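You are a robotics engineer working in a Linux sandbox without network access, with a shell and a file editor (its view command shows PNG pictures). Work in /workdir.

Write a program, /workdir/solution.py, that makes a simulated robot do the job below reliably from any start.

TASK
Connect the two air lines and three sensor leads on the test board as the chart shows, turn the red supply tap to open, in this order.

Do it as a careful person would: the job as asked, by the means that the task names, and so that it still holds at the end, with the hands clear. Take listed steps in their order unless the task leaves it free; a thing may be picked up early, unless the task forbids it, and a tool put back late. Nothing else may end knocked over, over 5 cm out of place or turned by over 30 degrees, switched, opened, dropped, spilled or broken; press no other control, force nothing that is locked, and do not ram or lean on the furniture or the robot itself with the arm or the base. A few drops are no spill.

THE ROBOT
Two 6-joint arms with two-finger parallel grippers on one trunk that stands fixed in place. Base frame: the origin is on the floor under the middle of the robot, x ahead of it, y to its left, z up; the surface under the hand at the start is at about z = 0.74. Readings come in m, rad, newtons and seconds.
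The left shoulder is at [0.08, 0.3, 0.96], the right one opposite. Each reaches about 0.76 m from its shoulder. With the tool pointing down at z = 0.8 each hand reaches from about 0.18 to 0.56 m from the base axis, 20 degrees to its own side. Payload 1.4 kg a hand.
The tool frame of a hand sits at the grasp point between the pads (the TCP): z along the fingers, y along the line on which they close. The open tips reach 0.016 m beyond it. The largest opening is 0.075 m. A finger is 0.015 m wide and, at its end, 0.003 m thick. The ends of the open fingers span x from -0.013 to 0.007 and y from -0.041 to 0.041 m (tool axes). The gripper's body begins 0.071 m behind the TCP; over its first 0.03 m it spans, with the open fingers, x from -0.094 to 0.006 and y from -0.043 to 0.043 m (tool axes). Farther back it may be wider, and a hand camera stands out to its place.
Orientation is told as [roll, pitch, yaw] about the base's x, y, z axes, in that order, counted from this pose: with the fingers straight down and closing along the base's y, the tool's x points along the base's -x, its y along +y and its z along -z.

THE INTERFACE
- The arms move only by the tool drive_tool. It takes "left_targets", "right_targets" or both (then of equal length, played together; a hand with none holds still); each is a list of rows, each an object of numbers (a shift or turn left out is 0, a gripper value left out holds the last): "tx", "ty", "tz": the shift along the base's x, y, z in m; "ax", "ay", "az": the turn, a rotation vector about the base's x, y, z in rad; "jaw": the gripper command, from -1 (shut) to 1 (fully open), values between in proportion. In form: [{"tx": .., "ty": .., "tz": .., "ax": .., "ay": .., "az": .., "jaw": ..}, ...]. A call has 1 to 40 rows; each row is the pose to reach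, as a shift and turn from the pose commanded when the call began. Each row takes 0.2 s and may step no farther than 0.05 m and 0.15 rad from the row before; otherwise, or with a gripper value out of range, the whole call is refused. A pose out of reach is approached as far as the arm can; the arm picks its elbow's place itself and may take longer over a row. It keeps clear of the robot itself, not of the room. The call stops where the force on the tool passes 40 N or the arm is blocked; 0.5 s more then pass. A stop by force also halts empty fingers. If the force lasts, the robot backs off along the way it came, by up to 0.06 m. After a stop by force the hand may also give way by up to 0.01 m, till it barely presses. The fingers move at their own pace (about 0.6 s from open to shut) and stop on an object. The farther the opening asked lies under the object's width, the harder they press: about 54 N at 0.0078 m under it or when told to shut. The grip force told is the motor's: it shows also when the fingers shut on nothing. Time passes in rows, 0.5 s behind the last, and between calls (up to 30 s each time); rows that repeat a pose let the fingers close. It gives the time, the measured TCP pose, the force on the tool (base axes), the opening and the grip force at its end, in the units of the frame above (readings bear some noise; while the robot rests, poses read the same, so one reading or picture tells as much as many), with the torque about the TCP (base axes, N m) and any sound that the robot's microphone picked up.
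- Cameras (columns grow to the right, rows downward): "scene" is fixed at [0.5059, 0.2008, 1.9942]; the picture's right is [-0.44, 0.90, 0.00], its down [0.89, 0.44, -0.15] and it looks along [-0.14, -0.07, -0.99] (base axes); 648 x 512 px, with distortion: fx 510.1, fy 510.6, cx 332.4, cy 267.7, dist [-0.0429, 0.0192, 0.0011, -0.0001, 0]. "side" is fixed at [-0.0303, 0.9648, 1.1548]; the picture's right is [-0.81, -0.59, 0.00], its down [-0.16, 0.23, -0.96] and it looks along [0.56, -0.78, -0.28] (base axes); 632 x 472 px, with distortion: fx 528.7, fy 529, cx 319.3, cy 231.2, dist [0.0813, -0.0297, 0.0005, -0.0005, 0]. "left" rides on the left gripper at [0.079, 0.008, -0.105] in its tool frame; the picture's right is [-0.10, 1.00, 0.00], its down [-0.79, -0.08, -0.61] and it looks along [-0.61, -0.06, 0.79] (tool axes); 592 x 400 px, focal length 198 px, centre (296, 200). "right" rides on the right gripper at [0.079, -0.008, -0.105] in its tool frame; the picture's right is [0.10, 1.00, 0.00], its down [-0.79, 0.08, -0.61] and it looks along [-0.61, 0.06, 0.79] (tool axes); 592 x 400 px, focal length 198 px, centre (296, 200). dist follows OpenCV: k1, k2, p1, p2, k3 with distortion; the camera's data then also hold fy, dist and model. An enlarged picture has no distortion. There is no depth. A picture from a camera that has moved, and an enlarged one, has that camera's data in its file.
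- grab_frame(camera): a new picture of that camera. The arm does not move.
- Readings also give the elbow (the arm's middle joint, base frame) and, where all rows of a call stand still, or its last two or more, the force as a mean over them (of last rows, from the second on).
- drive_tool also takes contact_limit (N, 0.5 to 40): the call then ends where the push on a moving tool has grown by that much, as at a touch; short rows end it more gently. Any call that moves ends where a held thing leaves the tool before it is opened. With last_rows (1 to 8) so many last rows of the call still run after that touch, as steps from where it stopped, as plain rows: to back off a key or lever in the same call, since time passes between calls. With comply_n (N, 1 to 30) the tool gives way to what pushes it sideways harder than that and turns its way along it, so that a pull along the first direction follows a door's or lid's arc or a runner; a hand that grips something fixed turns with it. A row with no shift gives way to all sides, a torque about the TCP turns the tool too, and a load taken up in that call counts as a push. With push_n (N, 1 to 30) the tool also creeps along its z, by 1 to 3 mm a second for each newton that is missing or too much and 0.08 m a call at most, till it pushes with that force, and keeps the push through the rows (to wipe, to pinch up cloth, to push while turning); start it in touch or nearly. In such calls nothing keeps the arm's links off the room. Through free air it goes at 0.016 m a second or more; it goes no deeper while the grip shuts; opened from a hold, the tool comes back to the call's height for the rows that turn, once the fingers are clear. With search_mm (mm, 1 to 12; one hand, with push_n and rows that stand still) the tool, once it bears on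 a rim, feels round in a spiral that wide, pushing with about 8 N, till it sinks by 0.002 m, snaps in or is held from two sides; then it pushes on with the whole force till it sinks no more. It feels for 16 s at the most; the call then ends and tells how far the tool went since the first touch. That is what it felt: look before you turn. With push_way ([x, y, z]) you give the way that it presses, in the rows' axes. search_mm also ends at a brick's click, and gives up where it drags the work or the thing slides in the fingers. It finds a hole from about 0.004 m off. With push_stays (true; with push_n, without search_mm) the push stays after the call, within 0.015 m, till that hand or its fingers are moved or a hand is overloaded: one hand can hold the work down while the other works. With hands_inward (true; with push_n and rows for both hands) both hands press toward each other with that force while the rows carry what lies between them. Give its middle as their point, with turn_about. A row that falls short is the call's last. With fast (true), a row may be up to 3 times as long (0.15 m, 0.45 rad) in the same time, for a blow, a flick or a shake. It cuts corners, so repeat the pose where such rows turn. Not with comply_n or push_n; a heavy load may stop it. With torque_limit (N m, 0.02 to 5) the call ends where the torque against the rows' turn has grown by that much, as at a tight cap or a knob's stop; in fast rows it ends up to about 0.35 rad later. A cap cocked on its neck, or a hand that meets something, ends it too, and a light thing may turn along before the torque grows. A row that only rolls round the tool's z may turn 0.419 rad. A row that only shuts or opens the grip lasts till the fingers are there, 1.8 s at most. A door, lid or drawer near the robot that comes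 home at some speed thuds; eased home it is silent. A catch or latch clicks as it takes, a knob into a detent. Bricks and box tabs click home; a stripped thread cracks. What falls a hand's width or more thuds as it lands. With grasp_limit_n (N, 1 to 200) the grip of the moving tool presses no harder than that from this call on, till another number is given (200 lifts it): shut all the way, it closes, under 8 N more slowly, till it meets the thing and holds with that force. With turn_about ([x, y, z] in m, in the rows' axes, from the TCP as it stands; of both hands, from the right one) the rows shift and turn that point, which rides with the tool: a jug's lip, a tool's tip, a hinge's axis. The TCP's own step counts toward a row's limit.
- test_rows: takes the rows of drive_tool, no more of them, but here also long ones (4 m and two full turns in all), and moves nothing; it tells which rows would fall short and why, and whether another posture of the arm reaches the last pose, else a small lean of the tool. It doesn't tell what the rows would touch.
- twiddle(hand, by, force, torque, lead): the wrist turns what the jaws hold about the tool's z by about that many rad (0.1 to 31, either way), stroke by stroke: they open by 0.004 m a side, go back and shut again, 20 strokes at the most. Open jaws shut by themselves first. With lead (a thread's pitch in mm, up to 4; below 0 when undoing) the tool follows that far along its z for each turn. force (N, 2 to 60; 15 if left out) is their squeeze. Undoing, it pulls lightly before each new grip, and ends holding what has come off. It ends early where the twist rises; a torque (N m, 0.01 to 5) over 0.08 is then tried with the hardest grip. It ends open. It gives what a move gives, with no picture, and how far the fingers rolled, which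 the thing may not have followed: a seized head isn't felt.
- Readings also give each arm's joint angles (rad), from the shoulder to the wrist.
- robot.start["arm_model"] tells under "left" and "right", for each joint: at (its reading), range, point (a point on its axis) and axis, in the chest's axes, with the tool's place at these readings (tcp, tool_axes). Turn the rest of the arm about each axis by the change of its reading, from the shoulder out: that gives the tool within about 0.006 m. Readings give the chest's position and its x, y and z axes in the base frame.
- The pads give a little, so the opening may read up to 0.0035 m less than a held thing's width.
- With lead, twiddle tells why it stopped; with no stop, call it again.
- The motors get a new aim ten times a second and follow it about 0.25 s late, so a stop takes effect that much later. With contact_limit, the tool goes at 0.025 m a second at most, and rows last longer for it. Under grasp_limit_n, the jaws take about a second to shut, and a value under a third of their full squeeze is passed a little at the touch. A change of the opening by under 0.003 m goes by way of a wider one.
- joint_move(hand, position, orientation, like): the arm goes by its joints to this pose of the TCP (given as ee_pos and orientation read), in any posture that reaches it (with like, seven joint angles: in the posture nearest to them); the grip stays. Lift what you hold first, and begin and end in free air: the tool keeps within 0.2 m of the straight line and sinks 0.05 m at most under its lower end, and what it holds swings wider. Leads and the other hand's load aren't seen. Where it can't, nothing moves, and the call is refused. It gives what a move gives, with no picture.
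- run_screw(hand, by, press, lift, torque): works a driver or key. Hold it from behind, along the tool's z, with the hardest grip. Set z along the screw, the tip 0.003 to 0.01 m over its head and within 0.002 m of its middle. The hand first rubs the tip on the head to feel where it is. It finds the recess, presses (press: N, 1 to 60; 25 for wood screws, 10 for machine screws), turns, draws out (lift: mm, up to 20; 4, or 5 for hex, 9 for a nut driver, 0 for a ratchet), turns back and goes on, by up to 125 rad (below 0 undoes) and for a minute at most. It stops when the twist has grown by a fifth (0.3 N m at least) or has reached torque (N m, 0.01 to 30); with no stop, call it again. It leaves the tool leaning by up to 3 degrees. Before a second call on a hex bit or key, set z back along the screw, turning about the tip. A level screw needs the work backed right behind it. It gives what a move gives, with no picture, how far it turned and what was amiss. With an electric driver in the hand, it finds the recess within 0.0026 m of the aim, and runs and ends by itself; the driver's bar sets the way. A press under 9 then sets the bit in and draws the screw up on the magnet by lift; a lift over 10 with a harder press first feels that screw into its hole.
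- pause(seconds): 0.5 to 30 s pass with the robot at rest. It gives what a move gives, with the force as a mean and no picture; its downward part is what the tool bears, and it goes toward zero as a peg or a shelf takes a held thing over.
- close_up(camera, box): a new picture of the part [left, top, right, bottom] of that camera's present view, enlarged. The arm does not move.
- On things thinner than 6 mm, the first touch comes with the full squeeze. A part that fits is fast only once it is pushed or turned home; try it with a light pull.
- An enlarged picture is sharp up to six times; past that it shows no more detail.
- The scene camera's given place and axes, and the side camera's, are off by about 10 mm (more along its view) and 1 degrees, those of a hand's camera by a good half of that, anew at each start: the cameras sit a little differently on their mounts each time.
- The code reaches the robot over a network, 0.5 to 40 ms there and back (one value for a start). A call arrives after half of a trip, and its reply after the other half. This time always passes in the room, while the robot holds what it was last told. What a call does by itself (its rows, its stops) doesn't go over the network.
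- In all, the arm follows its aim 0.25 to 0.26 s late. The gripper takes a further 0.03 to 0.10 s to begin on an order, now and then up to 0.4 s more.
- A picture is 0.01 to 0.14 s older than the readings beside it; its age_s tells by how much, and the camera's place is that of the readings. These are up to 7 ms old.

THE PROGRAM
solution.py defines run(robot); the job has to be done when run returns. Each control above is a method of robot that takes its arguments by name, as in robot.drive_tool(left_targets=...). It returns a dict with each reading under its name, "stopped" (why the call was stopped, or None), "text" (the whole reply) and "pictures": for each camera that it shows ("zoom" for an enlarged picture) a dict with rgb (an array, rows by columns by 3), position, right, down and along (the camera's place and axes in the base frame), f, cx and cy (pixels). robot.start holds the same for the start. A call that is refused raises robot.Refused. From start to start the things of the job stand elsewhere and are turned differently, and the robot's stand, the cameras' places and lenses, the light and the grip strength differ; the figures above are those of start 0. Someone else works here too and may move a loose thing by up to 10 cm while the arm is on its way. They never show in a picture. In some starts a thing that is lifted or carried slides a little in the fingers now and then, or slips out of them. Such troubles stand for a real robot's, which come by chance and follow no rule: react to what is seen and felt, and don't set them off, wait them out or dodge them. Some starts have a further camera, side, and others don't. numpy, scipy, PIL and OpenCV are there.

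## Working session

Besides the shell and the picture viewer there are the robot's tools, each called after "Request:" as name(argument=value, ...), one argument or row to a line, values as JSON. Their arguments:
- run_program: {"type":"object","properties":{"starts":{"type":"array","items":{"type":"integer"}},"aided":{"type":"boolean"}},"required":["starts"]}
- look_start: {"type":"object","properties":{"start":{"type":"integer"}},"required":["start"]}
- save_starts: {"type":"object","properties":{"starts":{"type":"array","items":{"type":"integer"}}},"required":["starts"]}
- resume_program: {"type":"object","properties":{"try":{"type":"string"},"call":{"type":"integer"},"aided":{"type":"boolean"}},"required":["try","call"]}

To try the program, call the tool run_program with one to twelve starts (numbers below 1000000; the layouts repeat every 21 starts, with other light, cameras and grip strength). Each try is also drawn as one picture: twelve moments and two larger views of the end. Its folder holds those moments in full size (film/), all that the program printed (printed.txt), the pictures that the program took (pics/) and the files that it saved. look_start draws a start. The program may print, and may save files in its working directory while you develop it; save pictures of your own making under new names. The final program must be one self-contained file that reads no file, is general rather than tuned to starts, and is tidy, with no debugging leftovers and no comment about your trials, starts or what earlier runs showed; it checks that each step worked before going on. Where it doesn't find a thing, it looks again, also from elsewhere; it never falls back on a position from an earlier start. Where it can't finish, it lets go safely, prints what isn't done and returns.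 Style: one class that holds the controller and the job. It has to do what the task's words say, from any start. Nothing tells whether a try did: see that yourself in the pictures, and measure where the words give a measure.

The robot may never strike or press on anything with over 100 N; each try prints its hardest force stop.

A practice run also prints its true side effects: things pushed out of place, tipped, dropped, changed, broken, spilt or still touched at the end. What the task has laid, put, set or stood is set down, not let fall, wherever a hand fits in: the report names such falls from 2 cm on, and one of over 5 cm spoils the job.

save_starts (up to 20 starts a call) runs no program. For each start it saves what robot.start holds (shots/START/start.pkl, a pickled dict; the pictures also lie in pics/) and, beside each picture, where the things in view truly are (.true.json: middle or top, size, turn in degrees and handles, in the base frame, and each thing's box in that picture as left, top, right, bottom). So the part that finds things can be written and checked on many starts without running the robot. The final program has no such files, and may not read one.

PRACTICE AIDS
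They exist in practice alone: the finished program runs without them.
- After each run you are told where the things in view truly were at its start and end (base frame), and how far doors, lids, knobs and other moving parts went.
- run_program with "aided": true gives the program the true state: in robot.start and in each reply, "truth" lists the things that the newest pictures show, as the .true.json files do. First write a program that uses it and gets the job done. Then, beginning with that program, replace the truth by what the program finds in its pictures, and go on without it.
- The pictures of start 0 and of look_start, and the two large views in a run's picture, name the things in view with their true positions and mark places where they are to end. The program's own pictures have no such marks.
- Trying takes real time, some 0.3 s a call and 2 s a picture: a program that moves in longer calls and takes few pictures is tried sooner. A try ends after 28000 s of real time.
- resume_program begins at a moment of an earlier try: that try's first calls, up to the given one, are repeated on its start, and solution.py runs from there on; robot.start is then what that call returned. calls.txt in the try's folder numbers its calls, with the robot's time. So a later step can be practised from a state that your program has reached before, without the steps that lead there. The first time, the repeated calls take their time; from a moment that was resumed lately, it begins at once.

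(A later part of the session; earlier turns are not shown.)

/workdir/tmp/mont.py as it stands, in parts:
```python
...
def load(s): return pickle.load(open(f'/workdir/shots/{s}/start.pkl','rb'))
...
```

View /workdir/tmp/m_scene_0.png

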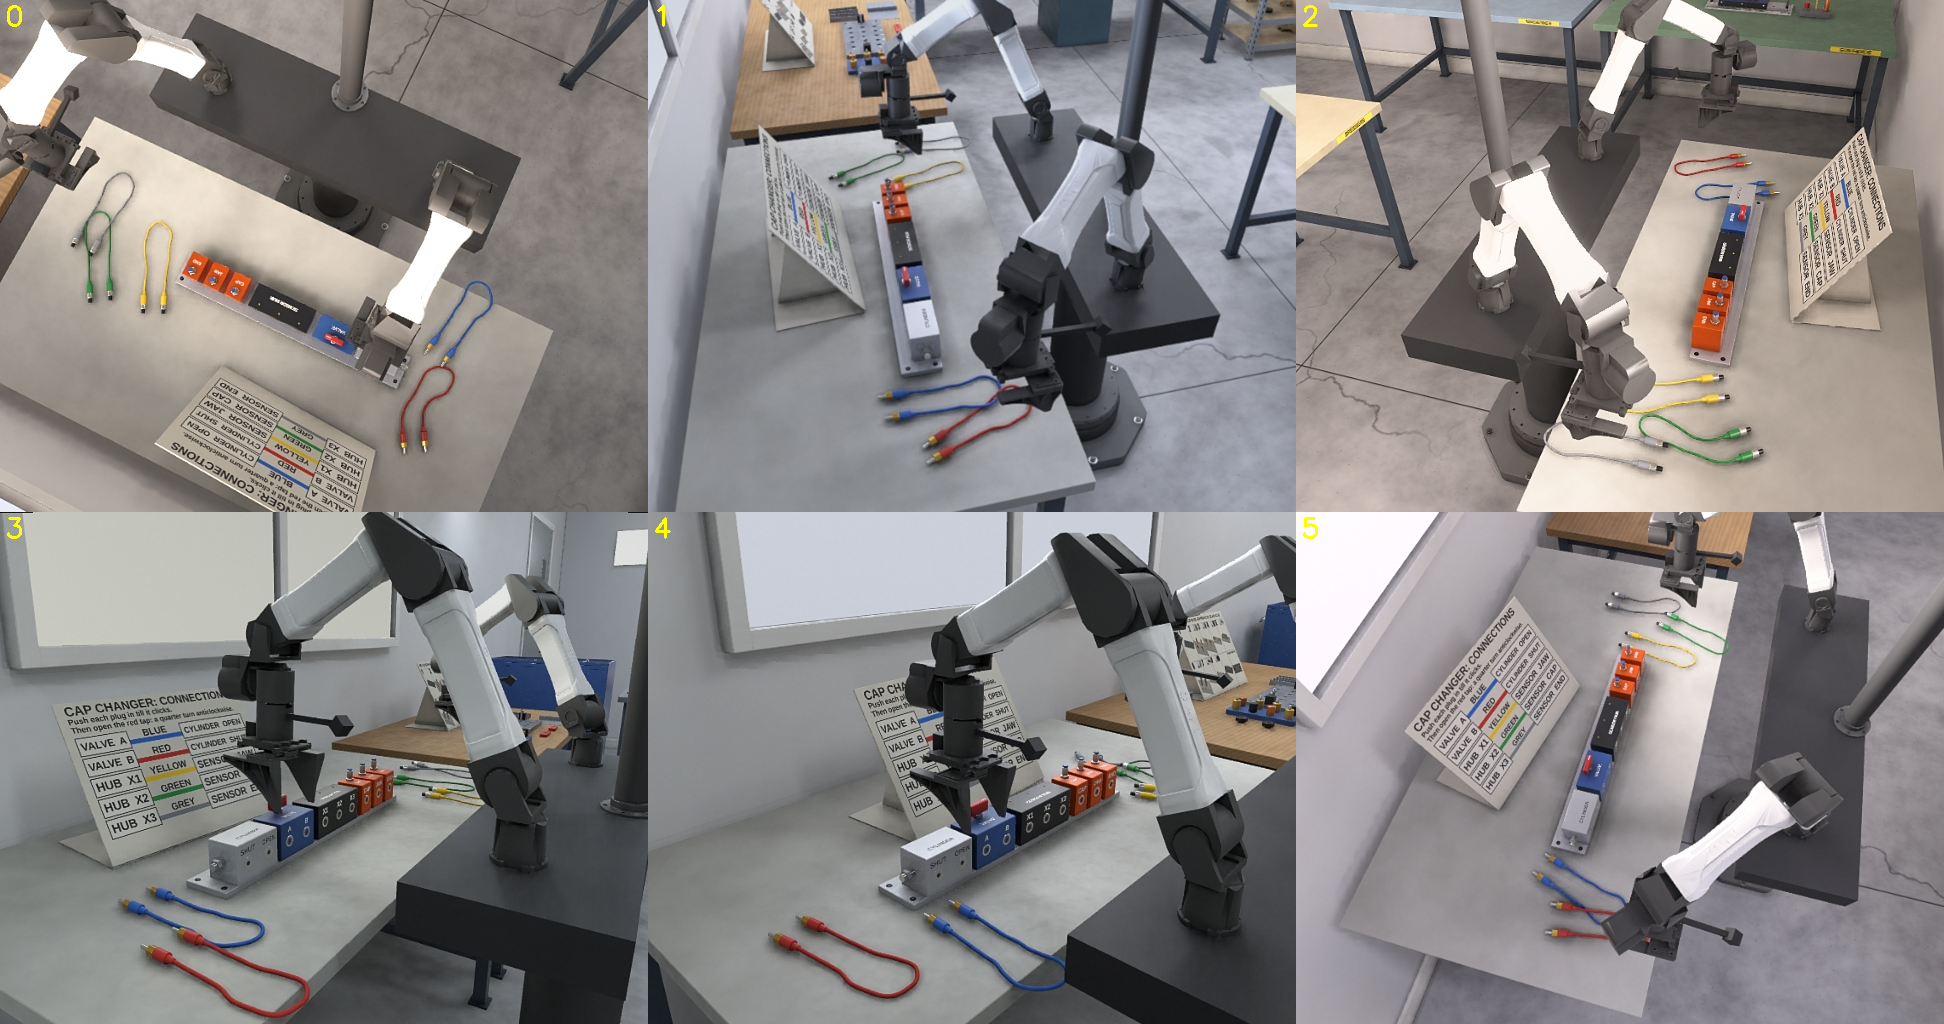

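View /workdir/tmp/m_side_0.png

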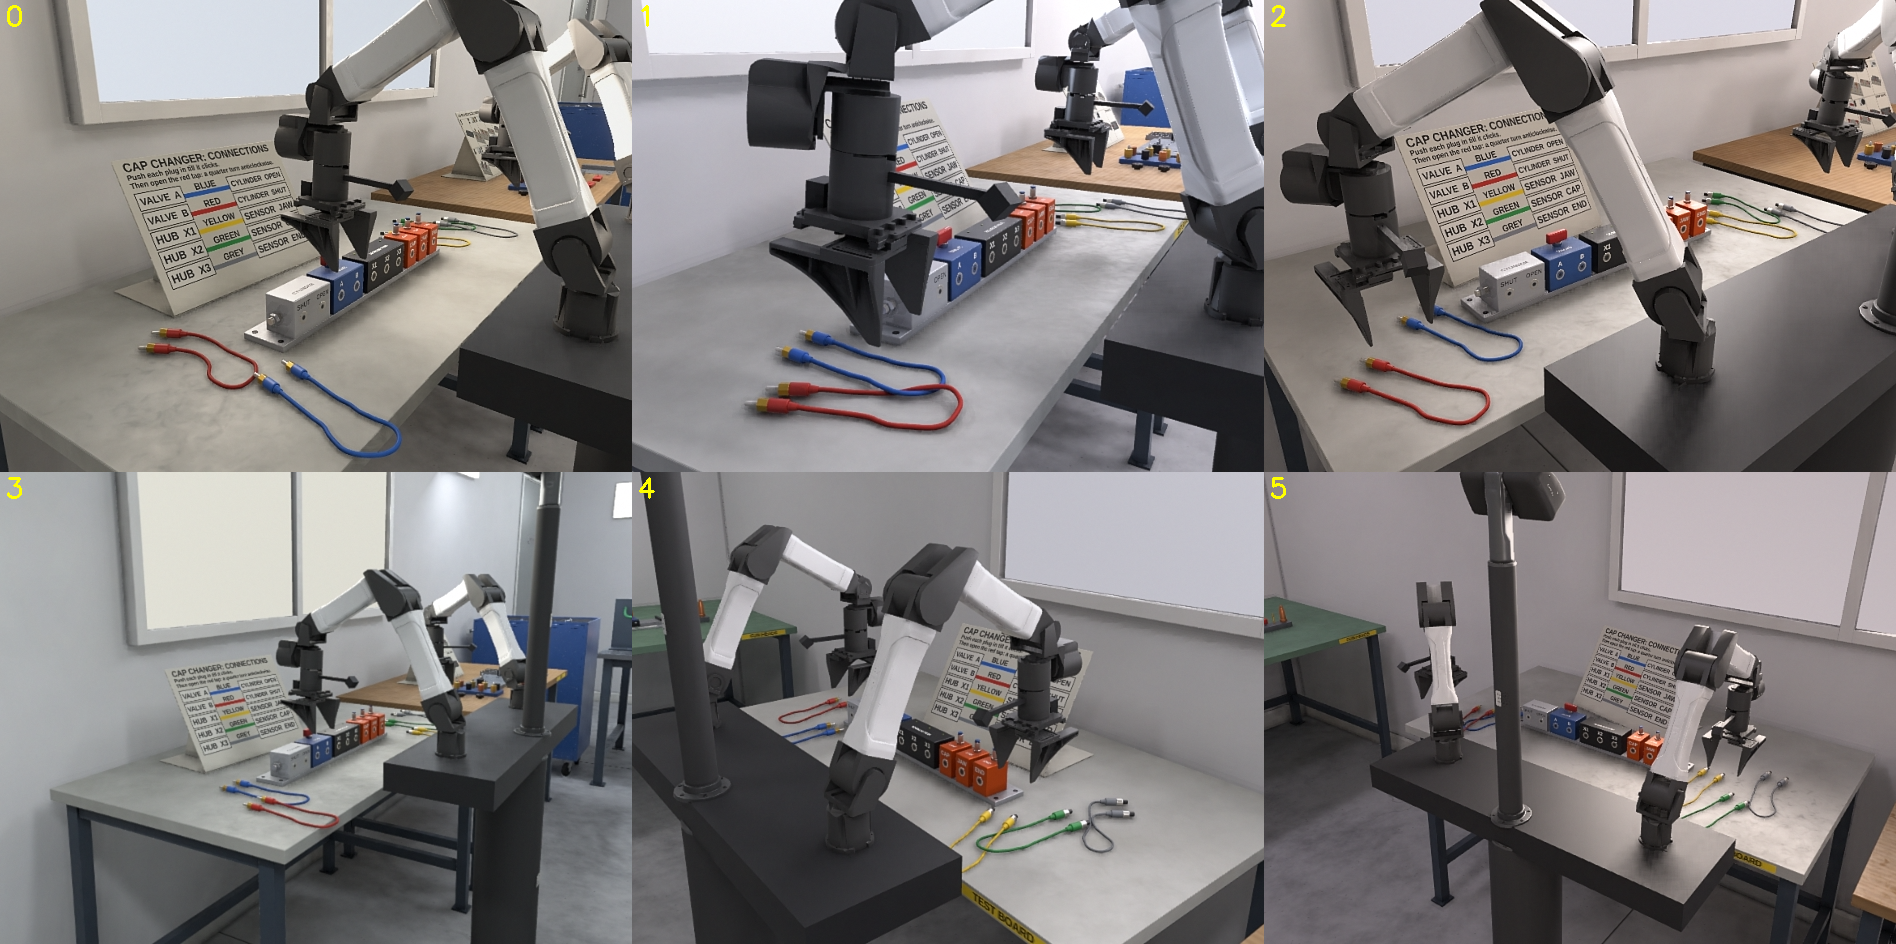

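View /workdir/tmp/m_scene_6.png

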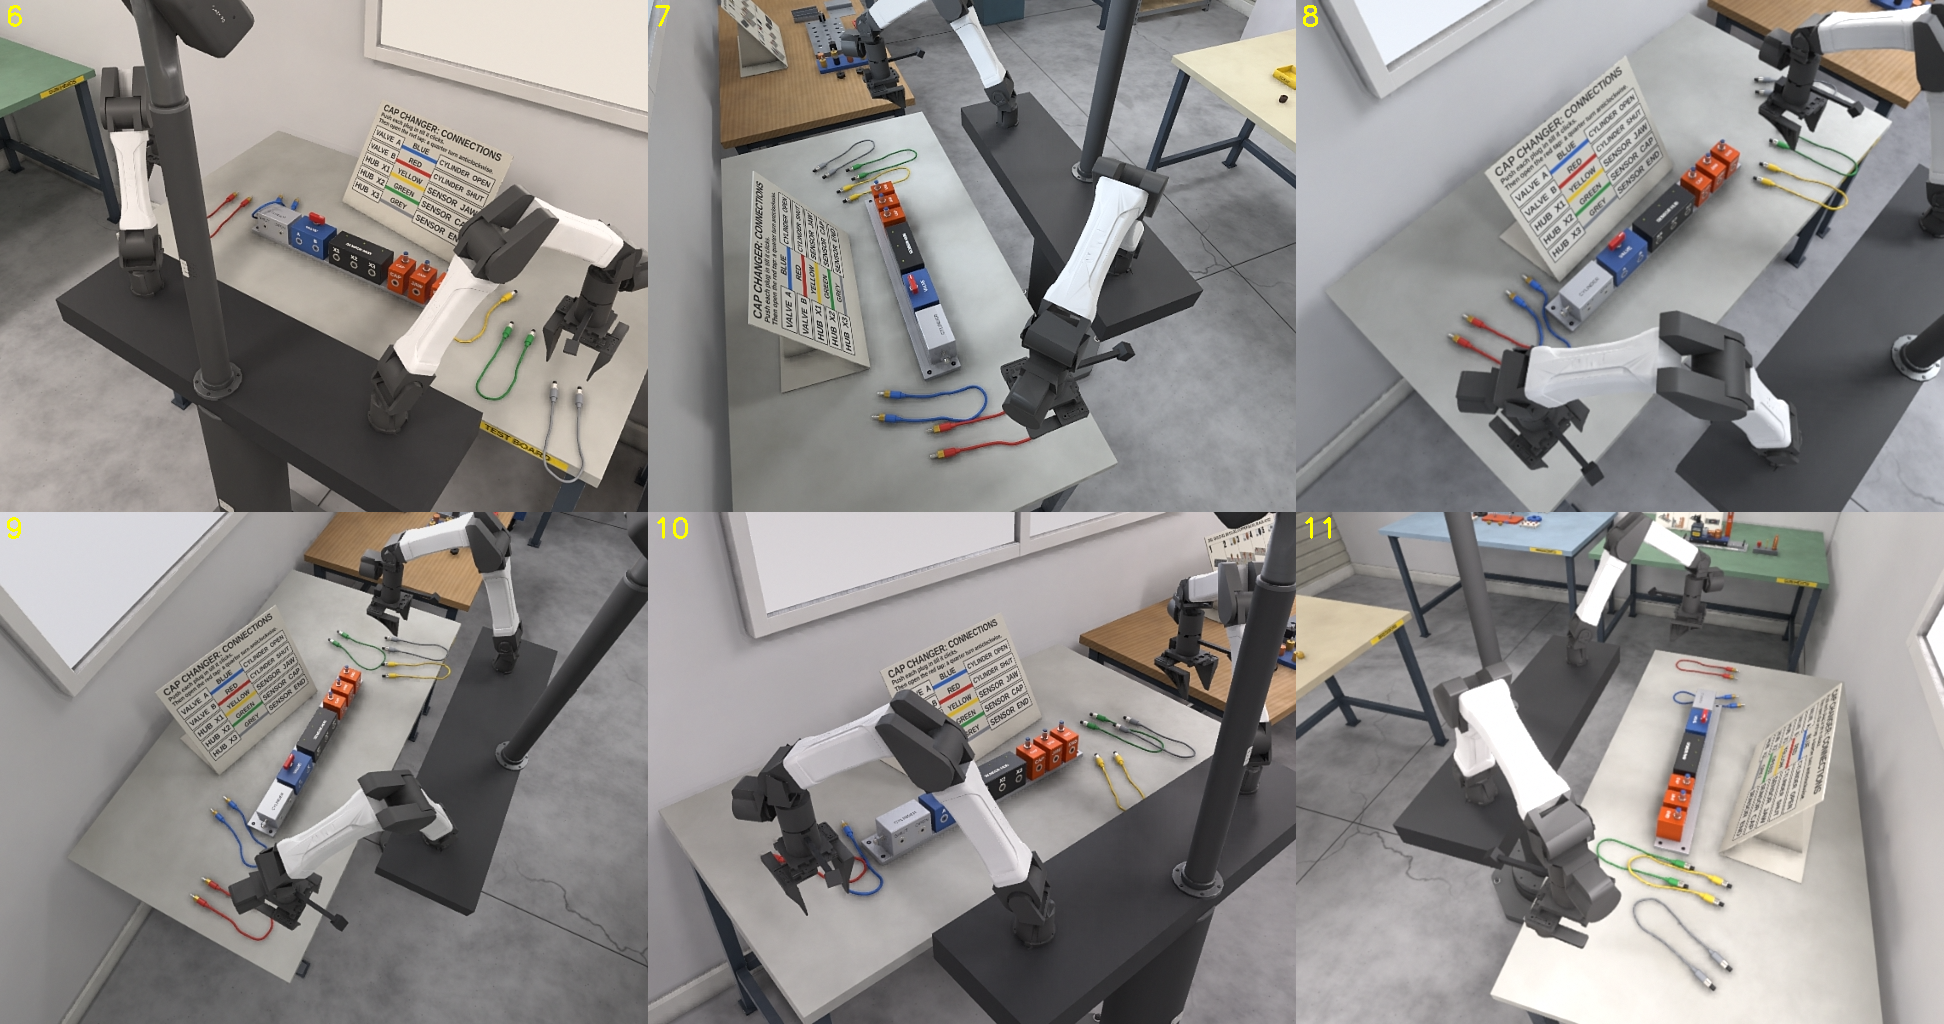

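View /workdir/tmp/m_scene_12.png

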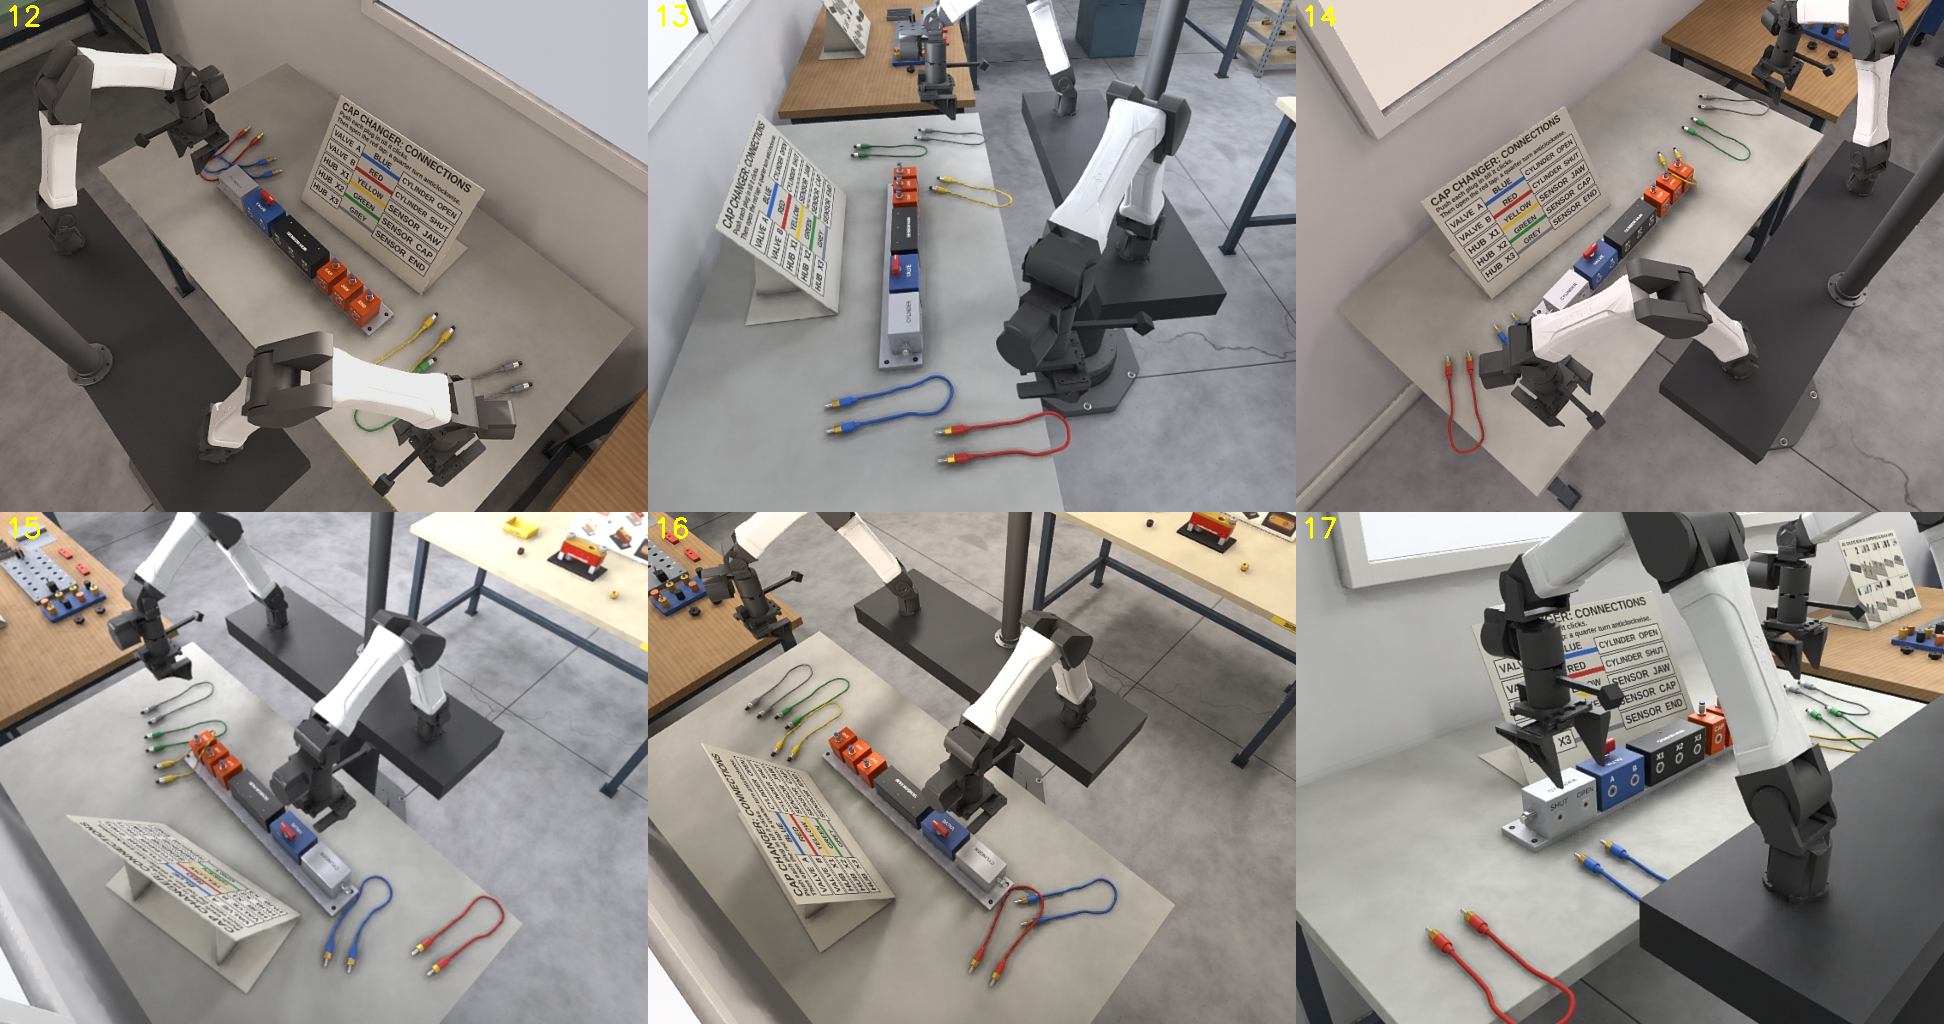

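View /workdir/tmp/m_scene_18.png

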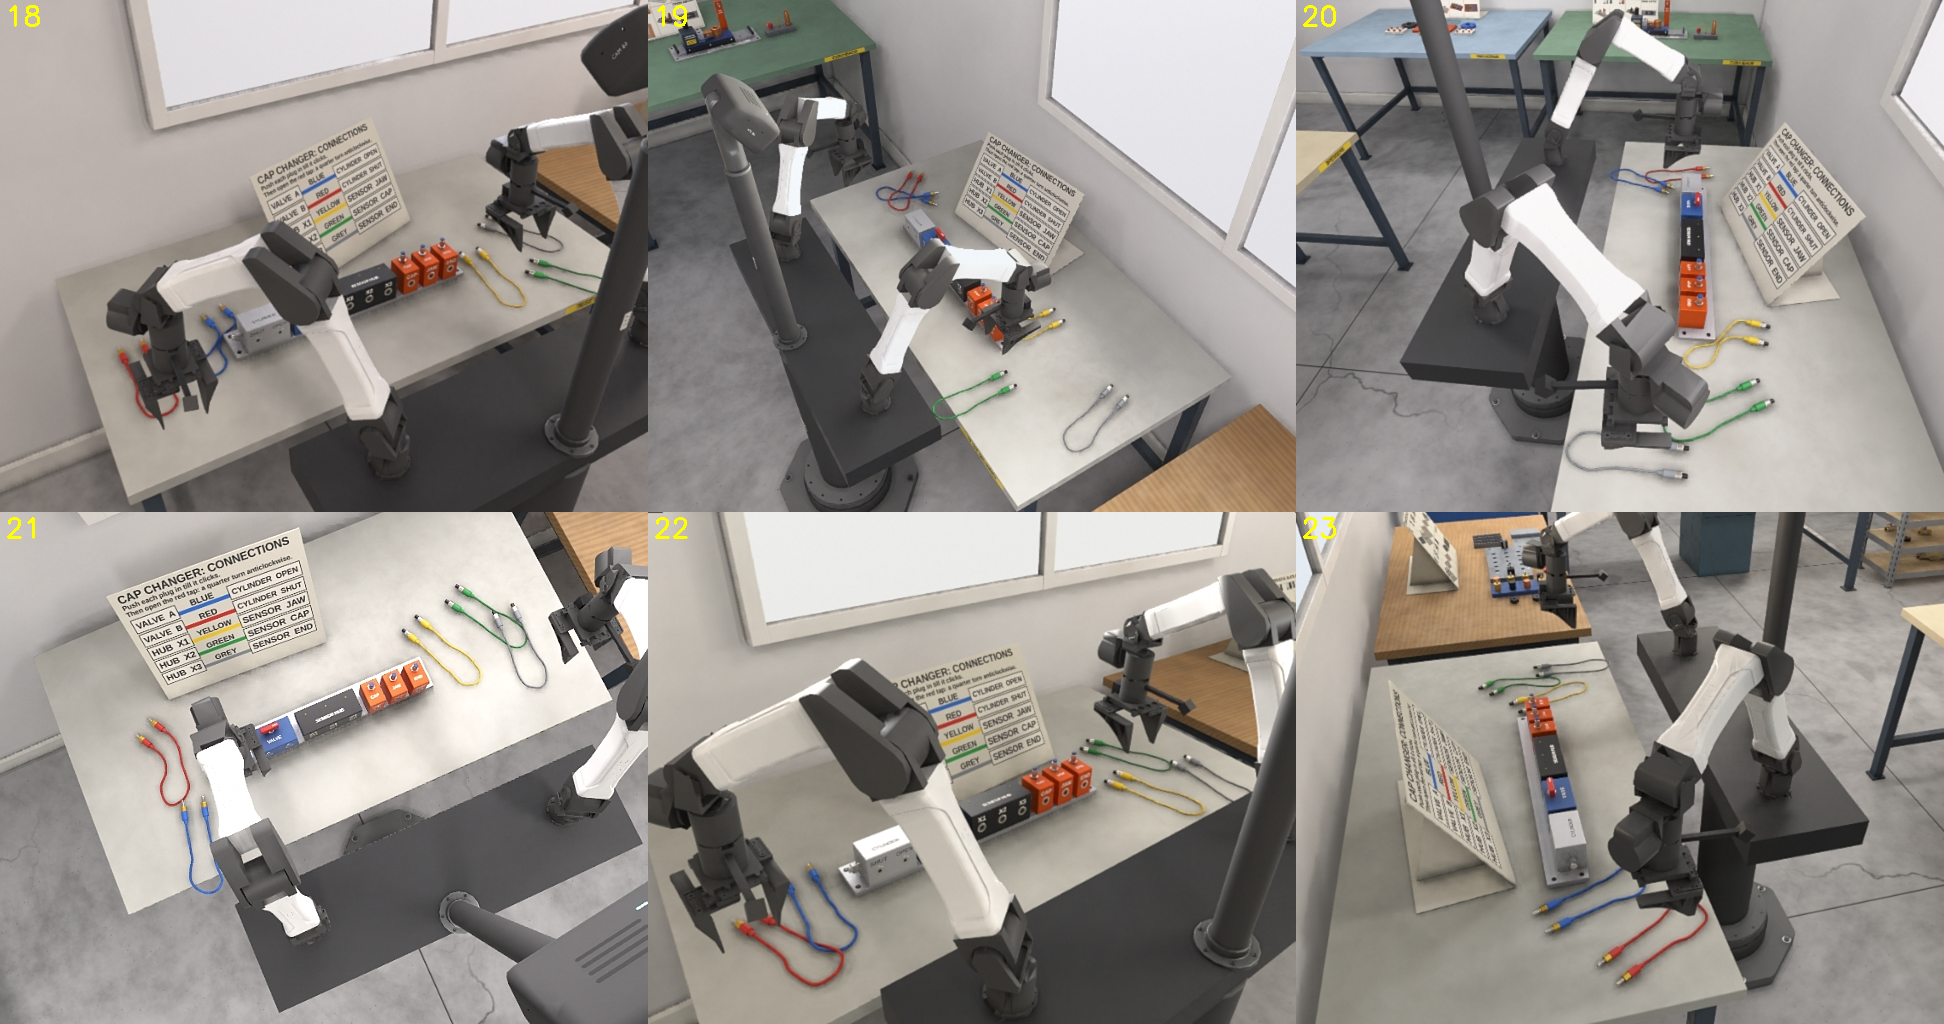

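```bash
cd /workdir; cat > tmp/truth.py <<'E'
import json,glob,pickle,numpy as np
def truth(s):
    T={}
    for f in glob.glob(f'/workdir/shots/{s}/pics/*.true.json'):
        for t in json.load(open(f))['things']:
            T[(t['name'],tuple(t['centre']))]=t
    return list(T.values())
if __name__=='__main__':
  for s in range(24):
    d=pickle.load(open(f'shots/{s}/start.pkl','rb'))
    T=truth(s)
    o=f'{s} L{np.round(d["left_ee_pos"],2)} R{np.round(d["right_ee_pos"],2)} chest {d["chest position"][2]} '
    for t in T:
        if 'tap' in t['name']: o+=f'tap {t["pivot"]}'
    o+='\n   '
    for c in ['blue','red','yellow','green','grey']:
        o+=' | '+c[:3]+' '+' '.join(f'({t["centre"][0]:.2f},{t["centre"][1]:.2f},{t["centre"][2]:.3f},{t["yaw"]+90:.0f})' for t in T if t['name'].startswith(c) and 'plug' in t['name'])
    print(o)
E
python3 tmp/truth.py
```

```text
0 L[0.4  0.3  0.88] R[ 0.36 -0.5   0.89] chest 0.9598 tap [0.494, 0.215, 0.818]
    | blu (0.41,0.48,0.747,-12) (0.40,0.44,0.747,-12) | red (0.61,0.51,0.747,30) (0.64,0.47,0.747,30) | yel (0.59,-0.20,0.747,24) (0.61,-0.25,0.747,24) | gre (0.62,-0.34,0.747,32) (0.65,-0.38,0.747,32) | gre (0.54,-0.42,0.748,-3) (0.54,-0.48,0.748,-1)
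1 L[0.32 0.54 0.89] R[ 0.4  -0.3   0.88] chest 0.9601 tap [0.494, 0.165, 0.818]
    | blu (0.55,0.45,0.747,-2) (0.56,0.40,0.747,-2) | red (0.49,0.54,0.747,21) (0.49,0.51,0.747,27) | yel (0.45,-0.30,0.747,19) (0.46,-0.35,0.747,19) | gre (0.59,-0.36,0.747,28) (0.62,-0.41,0.747,28) | gre (0.41,-0.49,0.747,-2) (0.41,-0.54,0.747,-2)
2 L[0.32 0.54 0.89] R[ 0.33 -0.53  0.89] chest 0.96 tap [0.494, 0.165, 0.818]
    | blu (0.53,0.45,0.747,19) (0.54,0.40,0.747,19) | red (0.43,0.58,0.747,28) (0.45,0.54,0.747,28) | yel (0.50,-0.29,0.747,23) (0.52,-0.34,0.747,23) | gre (0.57,-0.40,0.747,34) (0.60,-0.45,0.747,34) | gre (0.43,-0.46,0.747,1) (0.43,-0.51,0.747,1)
3 L[0.4  0.3  0.88] R[ 0.36 -0.5   0.89] chest 0.96 tap [0.494, 0.215, 0.818]
    | blu (0.55,0.50,0.747,-1) (0.54,0.45,0.747,-1) | red (0.42,0.56,0.747,-2) (0.42,0.51,0.747,-2) | yel (0.38,-0.25,0.747,3) (0.38,-0.30,0.747,3) | gre (0.51,-0.31,0.747,17) (0.52,-0.36,0.747,17) | gre (0.54,-0.47,0.747,197) (0.53,-0.52,0.748,162)
4 L[0.4  0.3  0.88] R[ 0.4  -0.3   0.88] chest 0.9599 tap [0.494, 0.215, 0.818]
    | blu (0.40,0.40,0.747,-3) (0.40,0.35,0.747,-3) | red (0.52,0.58,0.747,10) (0.53,0.53,0.747,10) | yel (0.41,-0.22,0.747,20) (0.42,-0.27,0.747,20) | gre (0.53,-0.31,0.747,-9) (0.52,-0.36,0.747,-10) | gre (0.65,-0.34,0.747,-40) (0.62,-0.38,0.747,-40)
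5 L[0.27 0.59 0.89] R[ 0.4  -0.3   0.88] chest 0.9597 tap [0.544, 0.265, 0.818]
    | blu (0.58,0.53,0.747,-18) (0.56,0.48,0.747,-18) | red (0.51,0.64,0.747,11) (0.51,0.58,0.748,5) | yel (0.57,-0.18,0.747,-7) (0.56,-0.23,0.747,-7) | gre (0.48,-0.29,0.747,-17) (0.46,-0.34,0.747,-17) | gre (0.65,-0.33,0.747,-8) (0.64,-0.38,0.747,-8)
6 L[0.32 0.54 0.89] R[ 0.33 -0.53  0.88] chest 0.96 tap [0.494, 0.165, 0.818]
    | blu (0.60,0.38,0.748,18) (0.62,0.33,0.747,20) | red (0.54,0.50,0.747,5) (0.55,0.45,0.747,5) | yel (0.60,-0.32,0.747,-17) | gre (0.49,-0.36,0.747,5) (0.49,-0.41,0.747,5) | gre (0.38,-0.51,0.747,17) (0.39,-0.56,0.747,17)
7 L[0.32 0.54 0.88] R[ 0.33 -0.53  0.89] chest 0.9599 tap [0.494, 0.165, 0.818]
    | blu (0.63,0.40,0.747,-27) (0.61,0.36,0.747,-27) | red (0.54,0.51,0.747,-9) (0.54,0.46,0.747,-9) | yel (0.57,-0.28,0.747,12) (0.58,-0.33,0.747,12) | gre (0.53,-0.37,0.747,10) (0.53,-0.41,0.747,10) | gre (0.61,-0.42,0.747,29) (0.64,-0.46,0.747,29)
8 L[0.32 0.54 0.88] R[ 0.4  -0.3   0.88] chest 0.96 tap [0.544, 0.165, 0.818]
    | blu (0.65,0.38,0.747,2) (0.65,0.33,0.747,2) | red (0.66,0.52,0.747,14) (0.68,0.47,0.747,14) | yel (0.43,-0.24,0.747,17) (0.45,-0.29,0.747,17) | gre (0.47,-0.37,0.747,11) (0.48,-0.42,0.747,11) | gre (0.60,-0.51,0.747,38) (0.64,-0.55,0.747,38)
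9 L[0.26 0.59 0.88] R[ 0.4  -0.3   0.88] chest 0.9601 tap [0.494, 0.265, 0.818]
    | blu (0.63,0.46,0.747,-15) (0.61,0.41,0.747,-15) | red (0.54,0.68,0.747,-3) (0.54,0.63,0.747,-3) | yel (0.38,-0.21,0.747,26) (0.40,-0.25,0.747,26) | gre (0.61,-0.26,0.747,-13) (0.60,-0.31,0.747,-13) | gre (0.42,-0.31,0.747,13) (0.43,-0.36,0.747,13)
10 L[0.32 0.54 0.89] R[ 0.33 -0.53  0.89] chest 0.96 tap [0.494, 0.165, 0.818]
    | blu (0.60,0.41,0.748,-6) (0.59,0.35,0.747,-11) | red (0.62,0.52,0.747,30) (0.64,0.47,0.747,30) | yel (0.41,-0.26,0.747,-30) (0.38,-0.30,0.747,-30) | gre (0.53,-0.36,0.747,13) (0.54,-0.41,0.747,13) | gre (0.47,-0.41,0.747,7) (0.47,-0.46,0.747,6)
11 L[0.32 0.54 0.89] R[ 0.33 -0.53  0.89] chest 0.96 tap [0.494, 0.165, 0.818]
    | blu (0.56,0.41,0.747,27) (0.58,0.37,0.747,25) | red (0.54,0.58,0.747,-4) (0.54,0.54,0.747,-4) | yel (0.61,-0.30,0.747,-13) (0.60,-0.35,0.747,-13) | gre (0.53,-0.28,0.747,-6) (0.52,-0.33,0.747,-6) | gre (0.64,-0.47,0.747,-30) (0.61,-0.51,0.747,-30)
12 L[0.4  0.31 0.88] R[ 0.3  -0.55  0.88] chest 0.96 tap [0.494, 0.115, 0.818]
    | blu (0.61,0.29,0.747,-20) (0.59,0.24,0.747,-20) | red (0.63,0.42,0.747,13) (0.64,0.37,0.747,13) | yel (0.59,-0.37,0.747,5) (0.59,-0.42,0.747,5) | gre (0.50,-0.43,0.747,-9) (0.49,-0.48,0.747,-9) | gre (0.64,-0.56,0.747,-26) (0.62,-0.61,0.747,-26)
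13 L[0.27 0.58 0.89] R[ 0.39 -0.31  0.88] chest 0.9599 tap [0.544, 0.265, 0.818]
    | blu (0.64,0.57,0.747,9) (0.65,0.52,0.747,9) | red (0.45,0.64,0.747,2) (0.45,0.59,0.747,2) | yel (0.45,-0.11,0.747,-28) (0.42,-0.15,0.747,-28) | gre (0.68,-0.31,0.747,-4) (0.67,-0.36,0.747,-4) | gre (0.48,-0.39,0.747,-15) (0.47,-0.44,0.747,-15)
14 L[0.26 0.59 0.88] R[ 0.38 -0.46  0.89] chest 0.9602 tap [0.494, 0.265, 0.818]
    | blu (0.56,0.54,0.747,-14) (0.54,0.49,0.747,-14) | red (0.59,0.68,0.747,-37) (0.56,0.64,0.747,-37) | yel (0.58,-0.15,0.747,-34) (0.55,-0.20,0.747,-34) | gre (0.58,-0.30,0.747,0) (0.58,-0.35,0.747,0) | gre (0.59,-0.42,0.747,29) (0.62,-0.46,0.747,29)
15 L[0.39 0.3  0.89] R[ 0.4  -0.3   0.88] chest 0.9601 tap [0.494, 0.265, 0.818]
    | blu (0.56,0.54,0.747,32) (0.59,0.50,0.747,32) | red (0.45,0.68,0.747,-9) (0.44,0.63,0.747,-9) | yel (0.60,-0.12,0.747,-24) (0.58,-0.16,0.748,-25) | gre (0.57,-0.23,0.747,-25) (0.55,-0.27,0.747,-25) | gre (0.51,-0.32,0.747,-5) (0.51,-0.37,0.747,-5)
16 L[0.4  0.3  0.88] R[ 0.38 -0.46  0.88] chest 0.9602 tap [0.494, 0.265, 0.818]
    | blu (0.49,0.54,0.747,-35) (0.46,0.50,0.747,-35) | red (0.62,0.55,0.747,13) (0.63,0.50,0.747,13) | yel (0.58,-0.21,0.747,23) (0.60,-0.26,0.747,23) | gre (0.52,-0.29,0.747,-1) (0.52,-0.34,0.747,-1) | gre (0.55,-0.39,0.747,8) (0.56,-0.44,0.747,8)
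17 L[0.4  0.3  0.88] R[ 0.4  -0.3   0.88] chest 0.9599 tap [0.494, 0.165, 0.818]
    | blu (0.37,0.32,0.747,-3) (0.37,0.27,0.747,-3) | red (0.38,0.55,0.747,-2) (0.38,0.50,0.747,-2) | yel (0.38,-0.24,0.747,28) (0.40,-0.28,0.747,25) | gre (0.42,-0.40,0.747,-26) (0.40,-0.45,0.747,-25) | gre (0.54,-0.51,0.747,-14) (0.53,-0.56,0.747,-14)
18 L[0.3  0.56 0.89] R[ 0.4  -0.3   0.88] chest 0.96 tap [0.544, 0.215, 0.818]
    | blu (0.65,0.41,0.747,13) (0.66,0.37,0.747,12) | red (0.63,0.62,0.747,2) (0.64,0.57,0.747,2) | yel (0.55,-0.24,0.747,-6) (0.54,-0.29,0.747,-6) | gre (0.41,-0.35,0.747,37) (0.44,-0.39,0.747,37) | gre (0.63,-0.37,0.747,27) (0.65,-0.42,0.747,27)
19 L[0.32 0.54 0.88] R[ 0.4  -0.3   0.88] chest 0.9598 tap [0.494, 0.165, 0.818]
    | blu (0.61,0.45,0.750,159) (0.58,0.41,0.748,123) | red (0.60,0.58,0.748,42) (0.63,0.56,0.748,43) | yel (0.64,-0.20,0.747,-2) (0.64,-0.26,0.747,-3) | gre (0.40,-0.32,0.747,-3) (0.40,-0.37,0.747,-3) | gre (0.61,-0.51,0.747,16) (0.63,-0.56,0.747,16)
20 L[0.4  0.3  0.88] R[ 0.33 -0.53  0.89] chest 0.96 tap [0.494, 0.165, 0.818]
    | blu (0.41,0.36,0.748,-29) (0.39,0.33,0.747,-24) | red (0.52,0.47,0.747,12) (0.53,0.42,0.747,11) | yel (0.64,-0.19,0.747,-12) (0.63,-0.24,0.747,-12) | gre (0.60,-0.35,0.747,28) (0.62,-0.40,0.747,28) | gre (0.45,-0.50,0.747,-3) (0.45,-0.55,0.747,-3)
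21 L[0.4  0.3  0.88] R[ 0.36 -0.5   0.89] chest 0.96 tap [0.494, 0.215, 0.818]
    | blu (0.41,0.48,0.747,-12) (0.40,0.44,0.747,-12) | red (0.61,0.51,0.747,30) (0.64,0.47,0.747,30) | yel (0.59,-0.20,0.747,24) (0.61,-0.25,0.747,24) | gre (0.62,-0.34,0.747,32) (0.65,-0.38,0.747,32) | gre (0.54,-0.42,0.748,-3) (0.54,-0.48,0.748,-1)
22 L[0.32 0.54 0.9 ] R[ 0.4  -0.3   0.88] chest 0.9597 tap [0.494, 0.165, 0.818]
    | blu (0.55,0.45,0.747,-2) (0.56,0.40,0.747,-2) | red (0.49,0.54,0.747,21) (0.49,0.51,0.747,27) | yel (0.45,-0.30,0.747,19) (0.46,-0.35,0.747,19) | gre (0.59,-0.36,0.747,28) (0.62,-0.41,0.747,28) | gre (0.41,-0.49,0.747,-2) (0.41,-0.54,0.747,-2)
23 L[0.32 0.54 0.89] R[ 0.33 -0.53  0.89] chest 0.9599 tap [0.494, 0.165, 0.818]
    | blu (0.53,0.45,0.747,19) (0.54,0.40,0.747,19) | red (0.43,0.58,0.747,28) (0.45,0.54,0.747,28) | yel (0.50,-0.29,0.747,23) (0.52,-0.34,0.747,23) | gre (0.57,-0.40,0.747,34) (0.60,-0.45,0.747,34) | gre (0.43,-0.46,0.747,1) (0.43,-0.51,0.747,1)
```

```bash
cd /workdir; cat > solution.py <<'E'
import numpy as np, pickle, time
from scipy.spatial.transform import Rotation as Rot
R0=np.diag([-1.,1,-1])
class C:
    def __init__(s,robot):
        s.r=robot; s.last=robot.start; s.log=[]
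    def pose(s,h):
        return np.array(s.last[h+'_ee_pos']), Rot.from_euler('xyz',s.last[h+'_orientation']).as_matrix()@R0
    def call(s,name,**k):
        t=time.time()
        r=getattr(s.r,name)(**k)
        print('##',name,{a:b for a,b in k.items() if 'targets' not in a},list(r.get('pictures',{})),round(time.time()-t,2)); print(r['text'])
        if 'left_ee_pos' in r: s.last=r
        s.log.append((name,k,r)); return r
    def go(s,h,p,R,jaw=None):
        p0,Rc=s.pose(h); d=np.array(p)-p0; w=Rot.from_matrix(R@Rc.T).as_rotvec()
        n=int(max(np.linalg.norm(d)/0.03,np.linalg.norm(w)/0.1))+1
        rows=[dict(zip(['tx','ty','tz','ax','ay','az'],map(float,np.r_[d,w]*(i+1)/n))) for i in range(n)]
        if jaw is not None:
            for r in rows: r['jaw']=jaw
        rows+=[rows[-1]]*2
        s.call('drive_tool',**{h+'_targets':rows})
        p1,R1=s.pose(h); print('ERR',np.round((p1-p)*1000,1),np.round(np.degrees(Rot.from_matrix(R1@R.T).as_rotvec()),2))
def ori(pitch,yaw=0): return Rot.from_euler('xyz',[0,-pitch,yaw],degrees=True).as_matrix()@R0
def run(robot):
    c=C(robot)
    c.go('left',[0.36,0.28,0.86],ori(25))
    c.go('left',[0.39,0.26,0.80],ori(25))
    c.call('grab_frame',camera='left')
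    c.call('close_up',camera='left',box=[148,100,444,300])
    c.call('close_up',camera='left',box=[246,130,345,197])
    c.go('left',[0.39,0.12,0.80],ori(25))
    c.call('close_up',camera='left',box=[148,100,444,300])
    c.go('left',[0.39,0.12,0.86],ori(25))
    c.go('left',[0.40,0.46,0.86],ori(10))
    c.go('left',[0.42,0.46,0.80],ori(10),jaw=0.0)
    c.call('close_up',camera='left',box=[196,60,396,260])
    c.go('right',[0.36,-0.3,0.87],ori(25))
    c.go('right',[0.39,-0.05,0.80],ori(25))
    c.call('close_up',camera='right',box=[148,100,444,300])
    c.go('right',[0.39,-0.05,0.87],ori(25))
    c.go('right',[0.58,-0.23,0.87],ori(25))
    c.go('right',[0.62,-0.21,0.79],ori(25,20),jaw=-1)
    c.call('close_up',camera='right',box=[196,60,396,260])
    c.call('close_up',camera='scene',box=[170,240,420,400])
    c.call('close_up',camera='side',box=[230,200,460,360])
    print(robot.test_rows(left_targets=[dict(tx=0.3,tz=0.05)]))
    pickle.dump(c.log,open('log.pkl','wb'))
E
```

```text
(no output)
```

Request:
run_program(
  starts=[0],
  aided=true,
)

```text
start 0: the program ran to its end; ended at 23 s after 21 calls; force stops 0; side effects: none; picture: runs/003_start0/film.png
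truly, at the start (base frame, m): blue air line middle [0.287, 0.486, 0.744]; blue air plug middle [0.411, 0.485, 0.747], turned -102.0 degrees; blue air plug middle [0.4, 0.436, 0.747], turned -102.0 degrees; red air line middle [0.515, 0.476, 0.744]; red air plug middle [0.614, 0.511, 0.747], turned -60.0 degrees; red air plug middle [0.639, 0.468, 0.747], turned -60.0 degrees; yellow sensor lead middle [0.495, -0.273, 0.743]; yellow sensor plug middle [0.592, -0.201, 0.747], turned -66.0 degrees; yellow sensor plug middle [0.613, -0.246, 0.747], turned -66.0 degrees; green sensor lead middle [0.533, -0.421, 0.743]; green sensor plug middle [0.621, -0.338, 0.747], turned -58.0 degrees; green sensor plug middle [0.647, -0.38, 0.747], turned -58.0 degrees; grey sensor lead middle [0.423, -0.444, 0.744]; grey sensor plug middle [0.542, -0.422, 0.748], turned -93.0 degrees; grey sensor plug middle [0.541, -0.476, 0.748], turned -91.0 degrees; red supply tap middle [0.494, 0.215, 0.834], turned to 0.0 degrees (shut 0.0, open 90.0)
truly, at the end (base frame, m): blue air line middle [0.287, 0.486, 0.744]; blue air plug middle [0.411, 0.485, 0.747], turned -102.0 degrees; blue air plug middle [0.4, 0.436, 0.747], turned -102.0 degrees; red air line middle [0.515, 0.476, 0.744]; red air plug middle [0.614, 0.511, 0.747], turned -60.0 degrees; red air plug middle [0.639, 0.468, 0.747], turned -60.0 degrees; yellow sensor lead middle [0.495, -0.273, 0.743]; yellow sensor plug middle [0.592, -0.201, 0.747], turned -66.0 degrees; yellow sensor plug middle [0.613, -0.246, 0.747], turned -66.0 degrees; green sensor lead middle [0.533, -0.421, 0.743]; green sensor plug middle [0.621, -0.338, 0.747], turned -58.0 degrees; green sensor plug middle [0.647, -0.38, 0.747], turned -58.0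 degrees; grey sensor lead middle [0.423, -0.444, 0.744]; grey sensor plug middle [0.542, -0.422, 0.748], turned -93.0 degrees; grey sensor plug middle [0.541, -0.476, 0.748], turned -91.0 degrees; red supply tap middle [0.494, 0.215, 0.834], turned to 0.0 degrees (shut 0.0, open 90.0)
truly, parts that move: red supply tap turns from 0 (shut) to 90 (open) degrees: 0 at the start, 0 to 0 on the way, 0 at the end
, [0.384, 0.491, 0.747]], 'top_z': 0.747}, {'name': 'blue air plug', 'centre': [0.411, 0.485, 0.747], 'size': [0.015, 0.015, 0.06], 'yaw': -102.0, 'tilt': 90, 'foot_top_z': [0.74, 0.755]}, {'name': 'blue air plug', 'centre': [0.4, 0.436, 0.747], 'size': [0.015, 0.015, 0.06], 'yaw': -102.0, 'tilt': 90, 'foot_top_z': [0.74, 0.755]}, {'name': 'red air line', 'centre': [0.515, 0.476, 0.744], 'corners': [[0.448, 0.516, 0.743], [0.446, 0.469, 0.743], [0.615, 0.454, 0.747], [0.59, 0.498, 0.747]], 'top_z': 0.747}, {'name': 'red air plug', 'centre': [0.614, 0.511, 0.747], 'size': [0.015, 0.015, 0.06], 'yaw': -60.0, 'tilt': 90, 'foot_top_z': [0.74, 0.755]}, {'name': 'red air plug', 'centre': [0.639, 0.468, 0.747], 'size': [0.015, 0.015, 0.06], 'yaw': -60.0, 'tilt': 90, 'foot_top_z': [0.74, 0.755]}, {'name': 'yellow sensor lead', 'centre': [0.495, -0.273, 0.743], 'corners': [[0.569, -0.211, 0.747], [0.422, -0.279, 0.742], [0.431, -0.32, 0.742], [0.59, -0.257, 0.747]], 'top_z': 0.747}, {'name': 'yellow sensor plug', 'centre': [0.592, -0.201, 0.747], 'size': [0.015, 0.015, 0.055], 'yaw': -66.0, 'tilt': 90, 'foot_top_z': [0.74, 0.755]}, {'name': 'yellow sensor plug', 'centre': [0.613, -0.246, 0.747], 'size': [0.015, 0.015, 0.055], 'yaw': -66.0, 'tilt': 90, 'foot_top_z': [0.74, 0.755]}, {'name': 'green sensor lead', 'centre': [0.533, -0.421, 0.743], 'corners': [[0.599, -0.351,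 0.747], [0.457, -0.443, 0.742], [0.483, -0.476, 0.742], [0.626, -0.393, 0.747]], 'top_z': 0.747}, {'name': 'green sensor plug', 'centre': [0.621, -0.338, 0.747], 'size': [0.015, 0.015, 0.055], 'yaw': -58.0, 'tilt': 90, 'foot_top_z': [0.74, 0.755]}, {'name': 'green sensor plug', 'centre': [0.647, -0.38, 0.747], 'size': [0.015, 0.015, 0.055], 'yaw': -58.0, 'tilt': 90, 'foot_top_z': [0.74, 0.755]}, {'name': 'grey sensor lead', 'centre': [0.423, -0.444, 0.744], 'corners': [[0.516, -0.42, 0.748], [0.36, -0.415, 0.742], [0.348, -0.462, 0.742], [0.516, -0.475, 0.748]], 'top_z': 0.748}, {'name': 'grey sensor plug', 'centre': [0.542, -0.422, 0.748], 'size': [0.015, 0.015, 0.055], 'yaw': -93.0, 'tilt': 89, 'foot_top_z': [0.739, 0.756]}, {'name': 'grey sensor plug', 'centre': [0.541, -0.476, 0.748], 'size': [0.015, 0.015, 0.055], 'yaw': -91.0, 'tilt': 89, 'foot_top_z': [0.739, 0.756]}, {'name': 'red supply tap', 'centre': [0.494, 0.215, 0.834], 'handles': [[0.494, 0.215, 0.836]], 'moves': 'turns', 'axis': [0.0, 0.0, 1.0], 'pivot': [0.494, 0.215, 0.818], 'now': 0.0, 'shut_open': [0.0, 90.0]}], 'pictures': {}}
```

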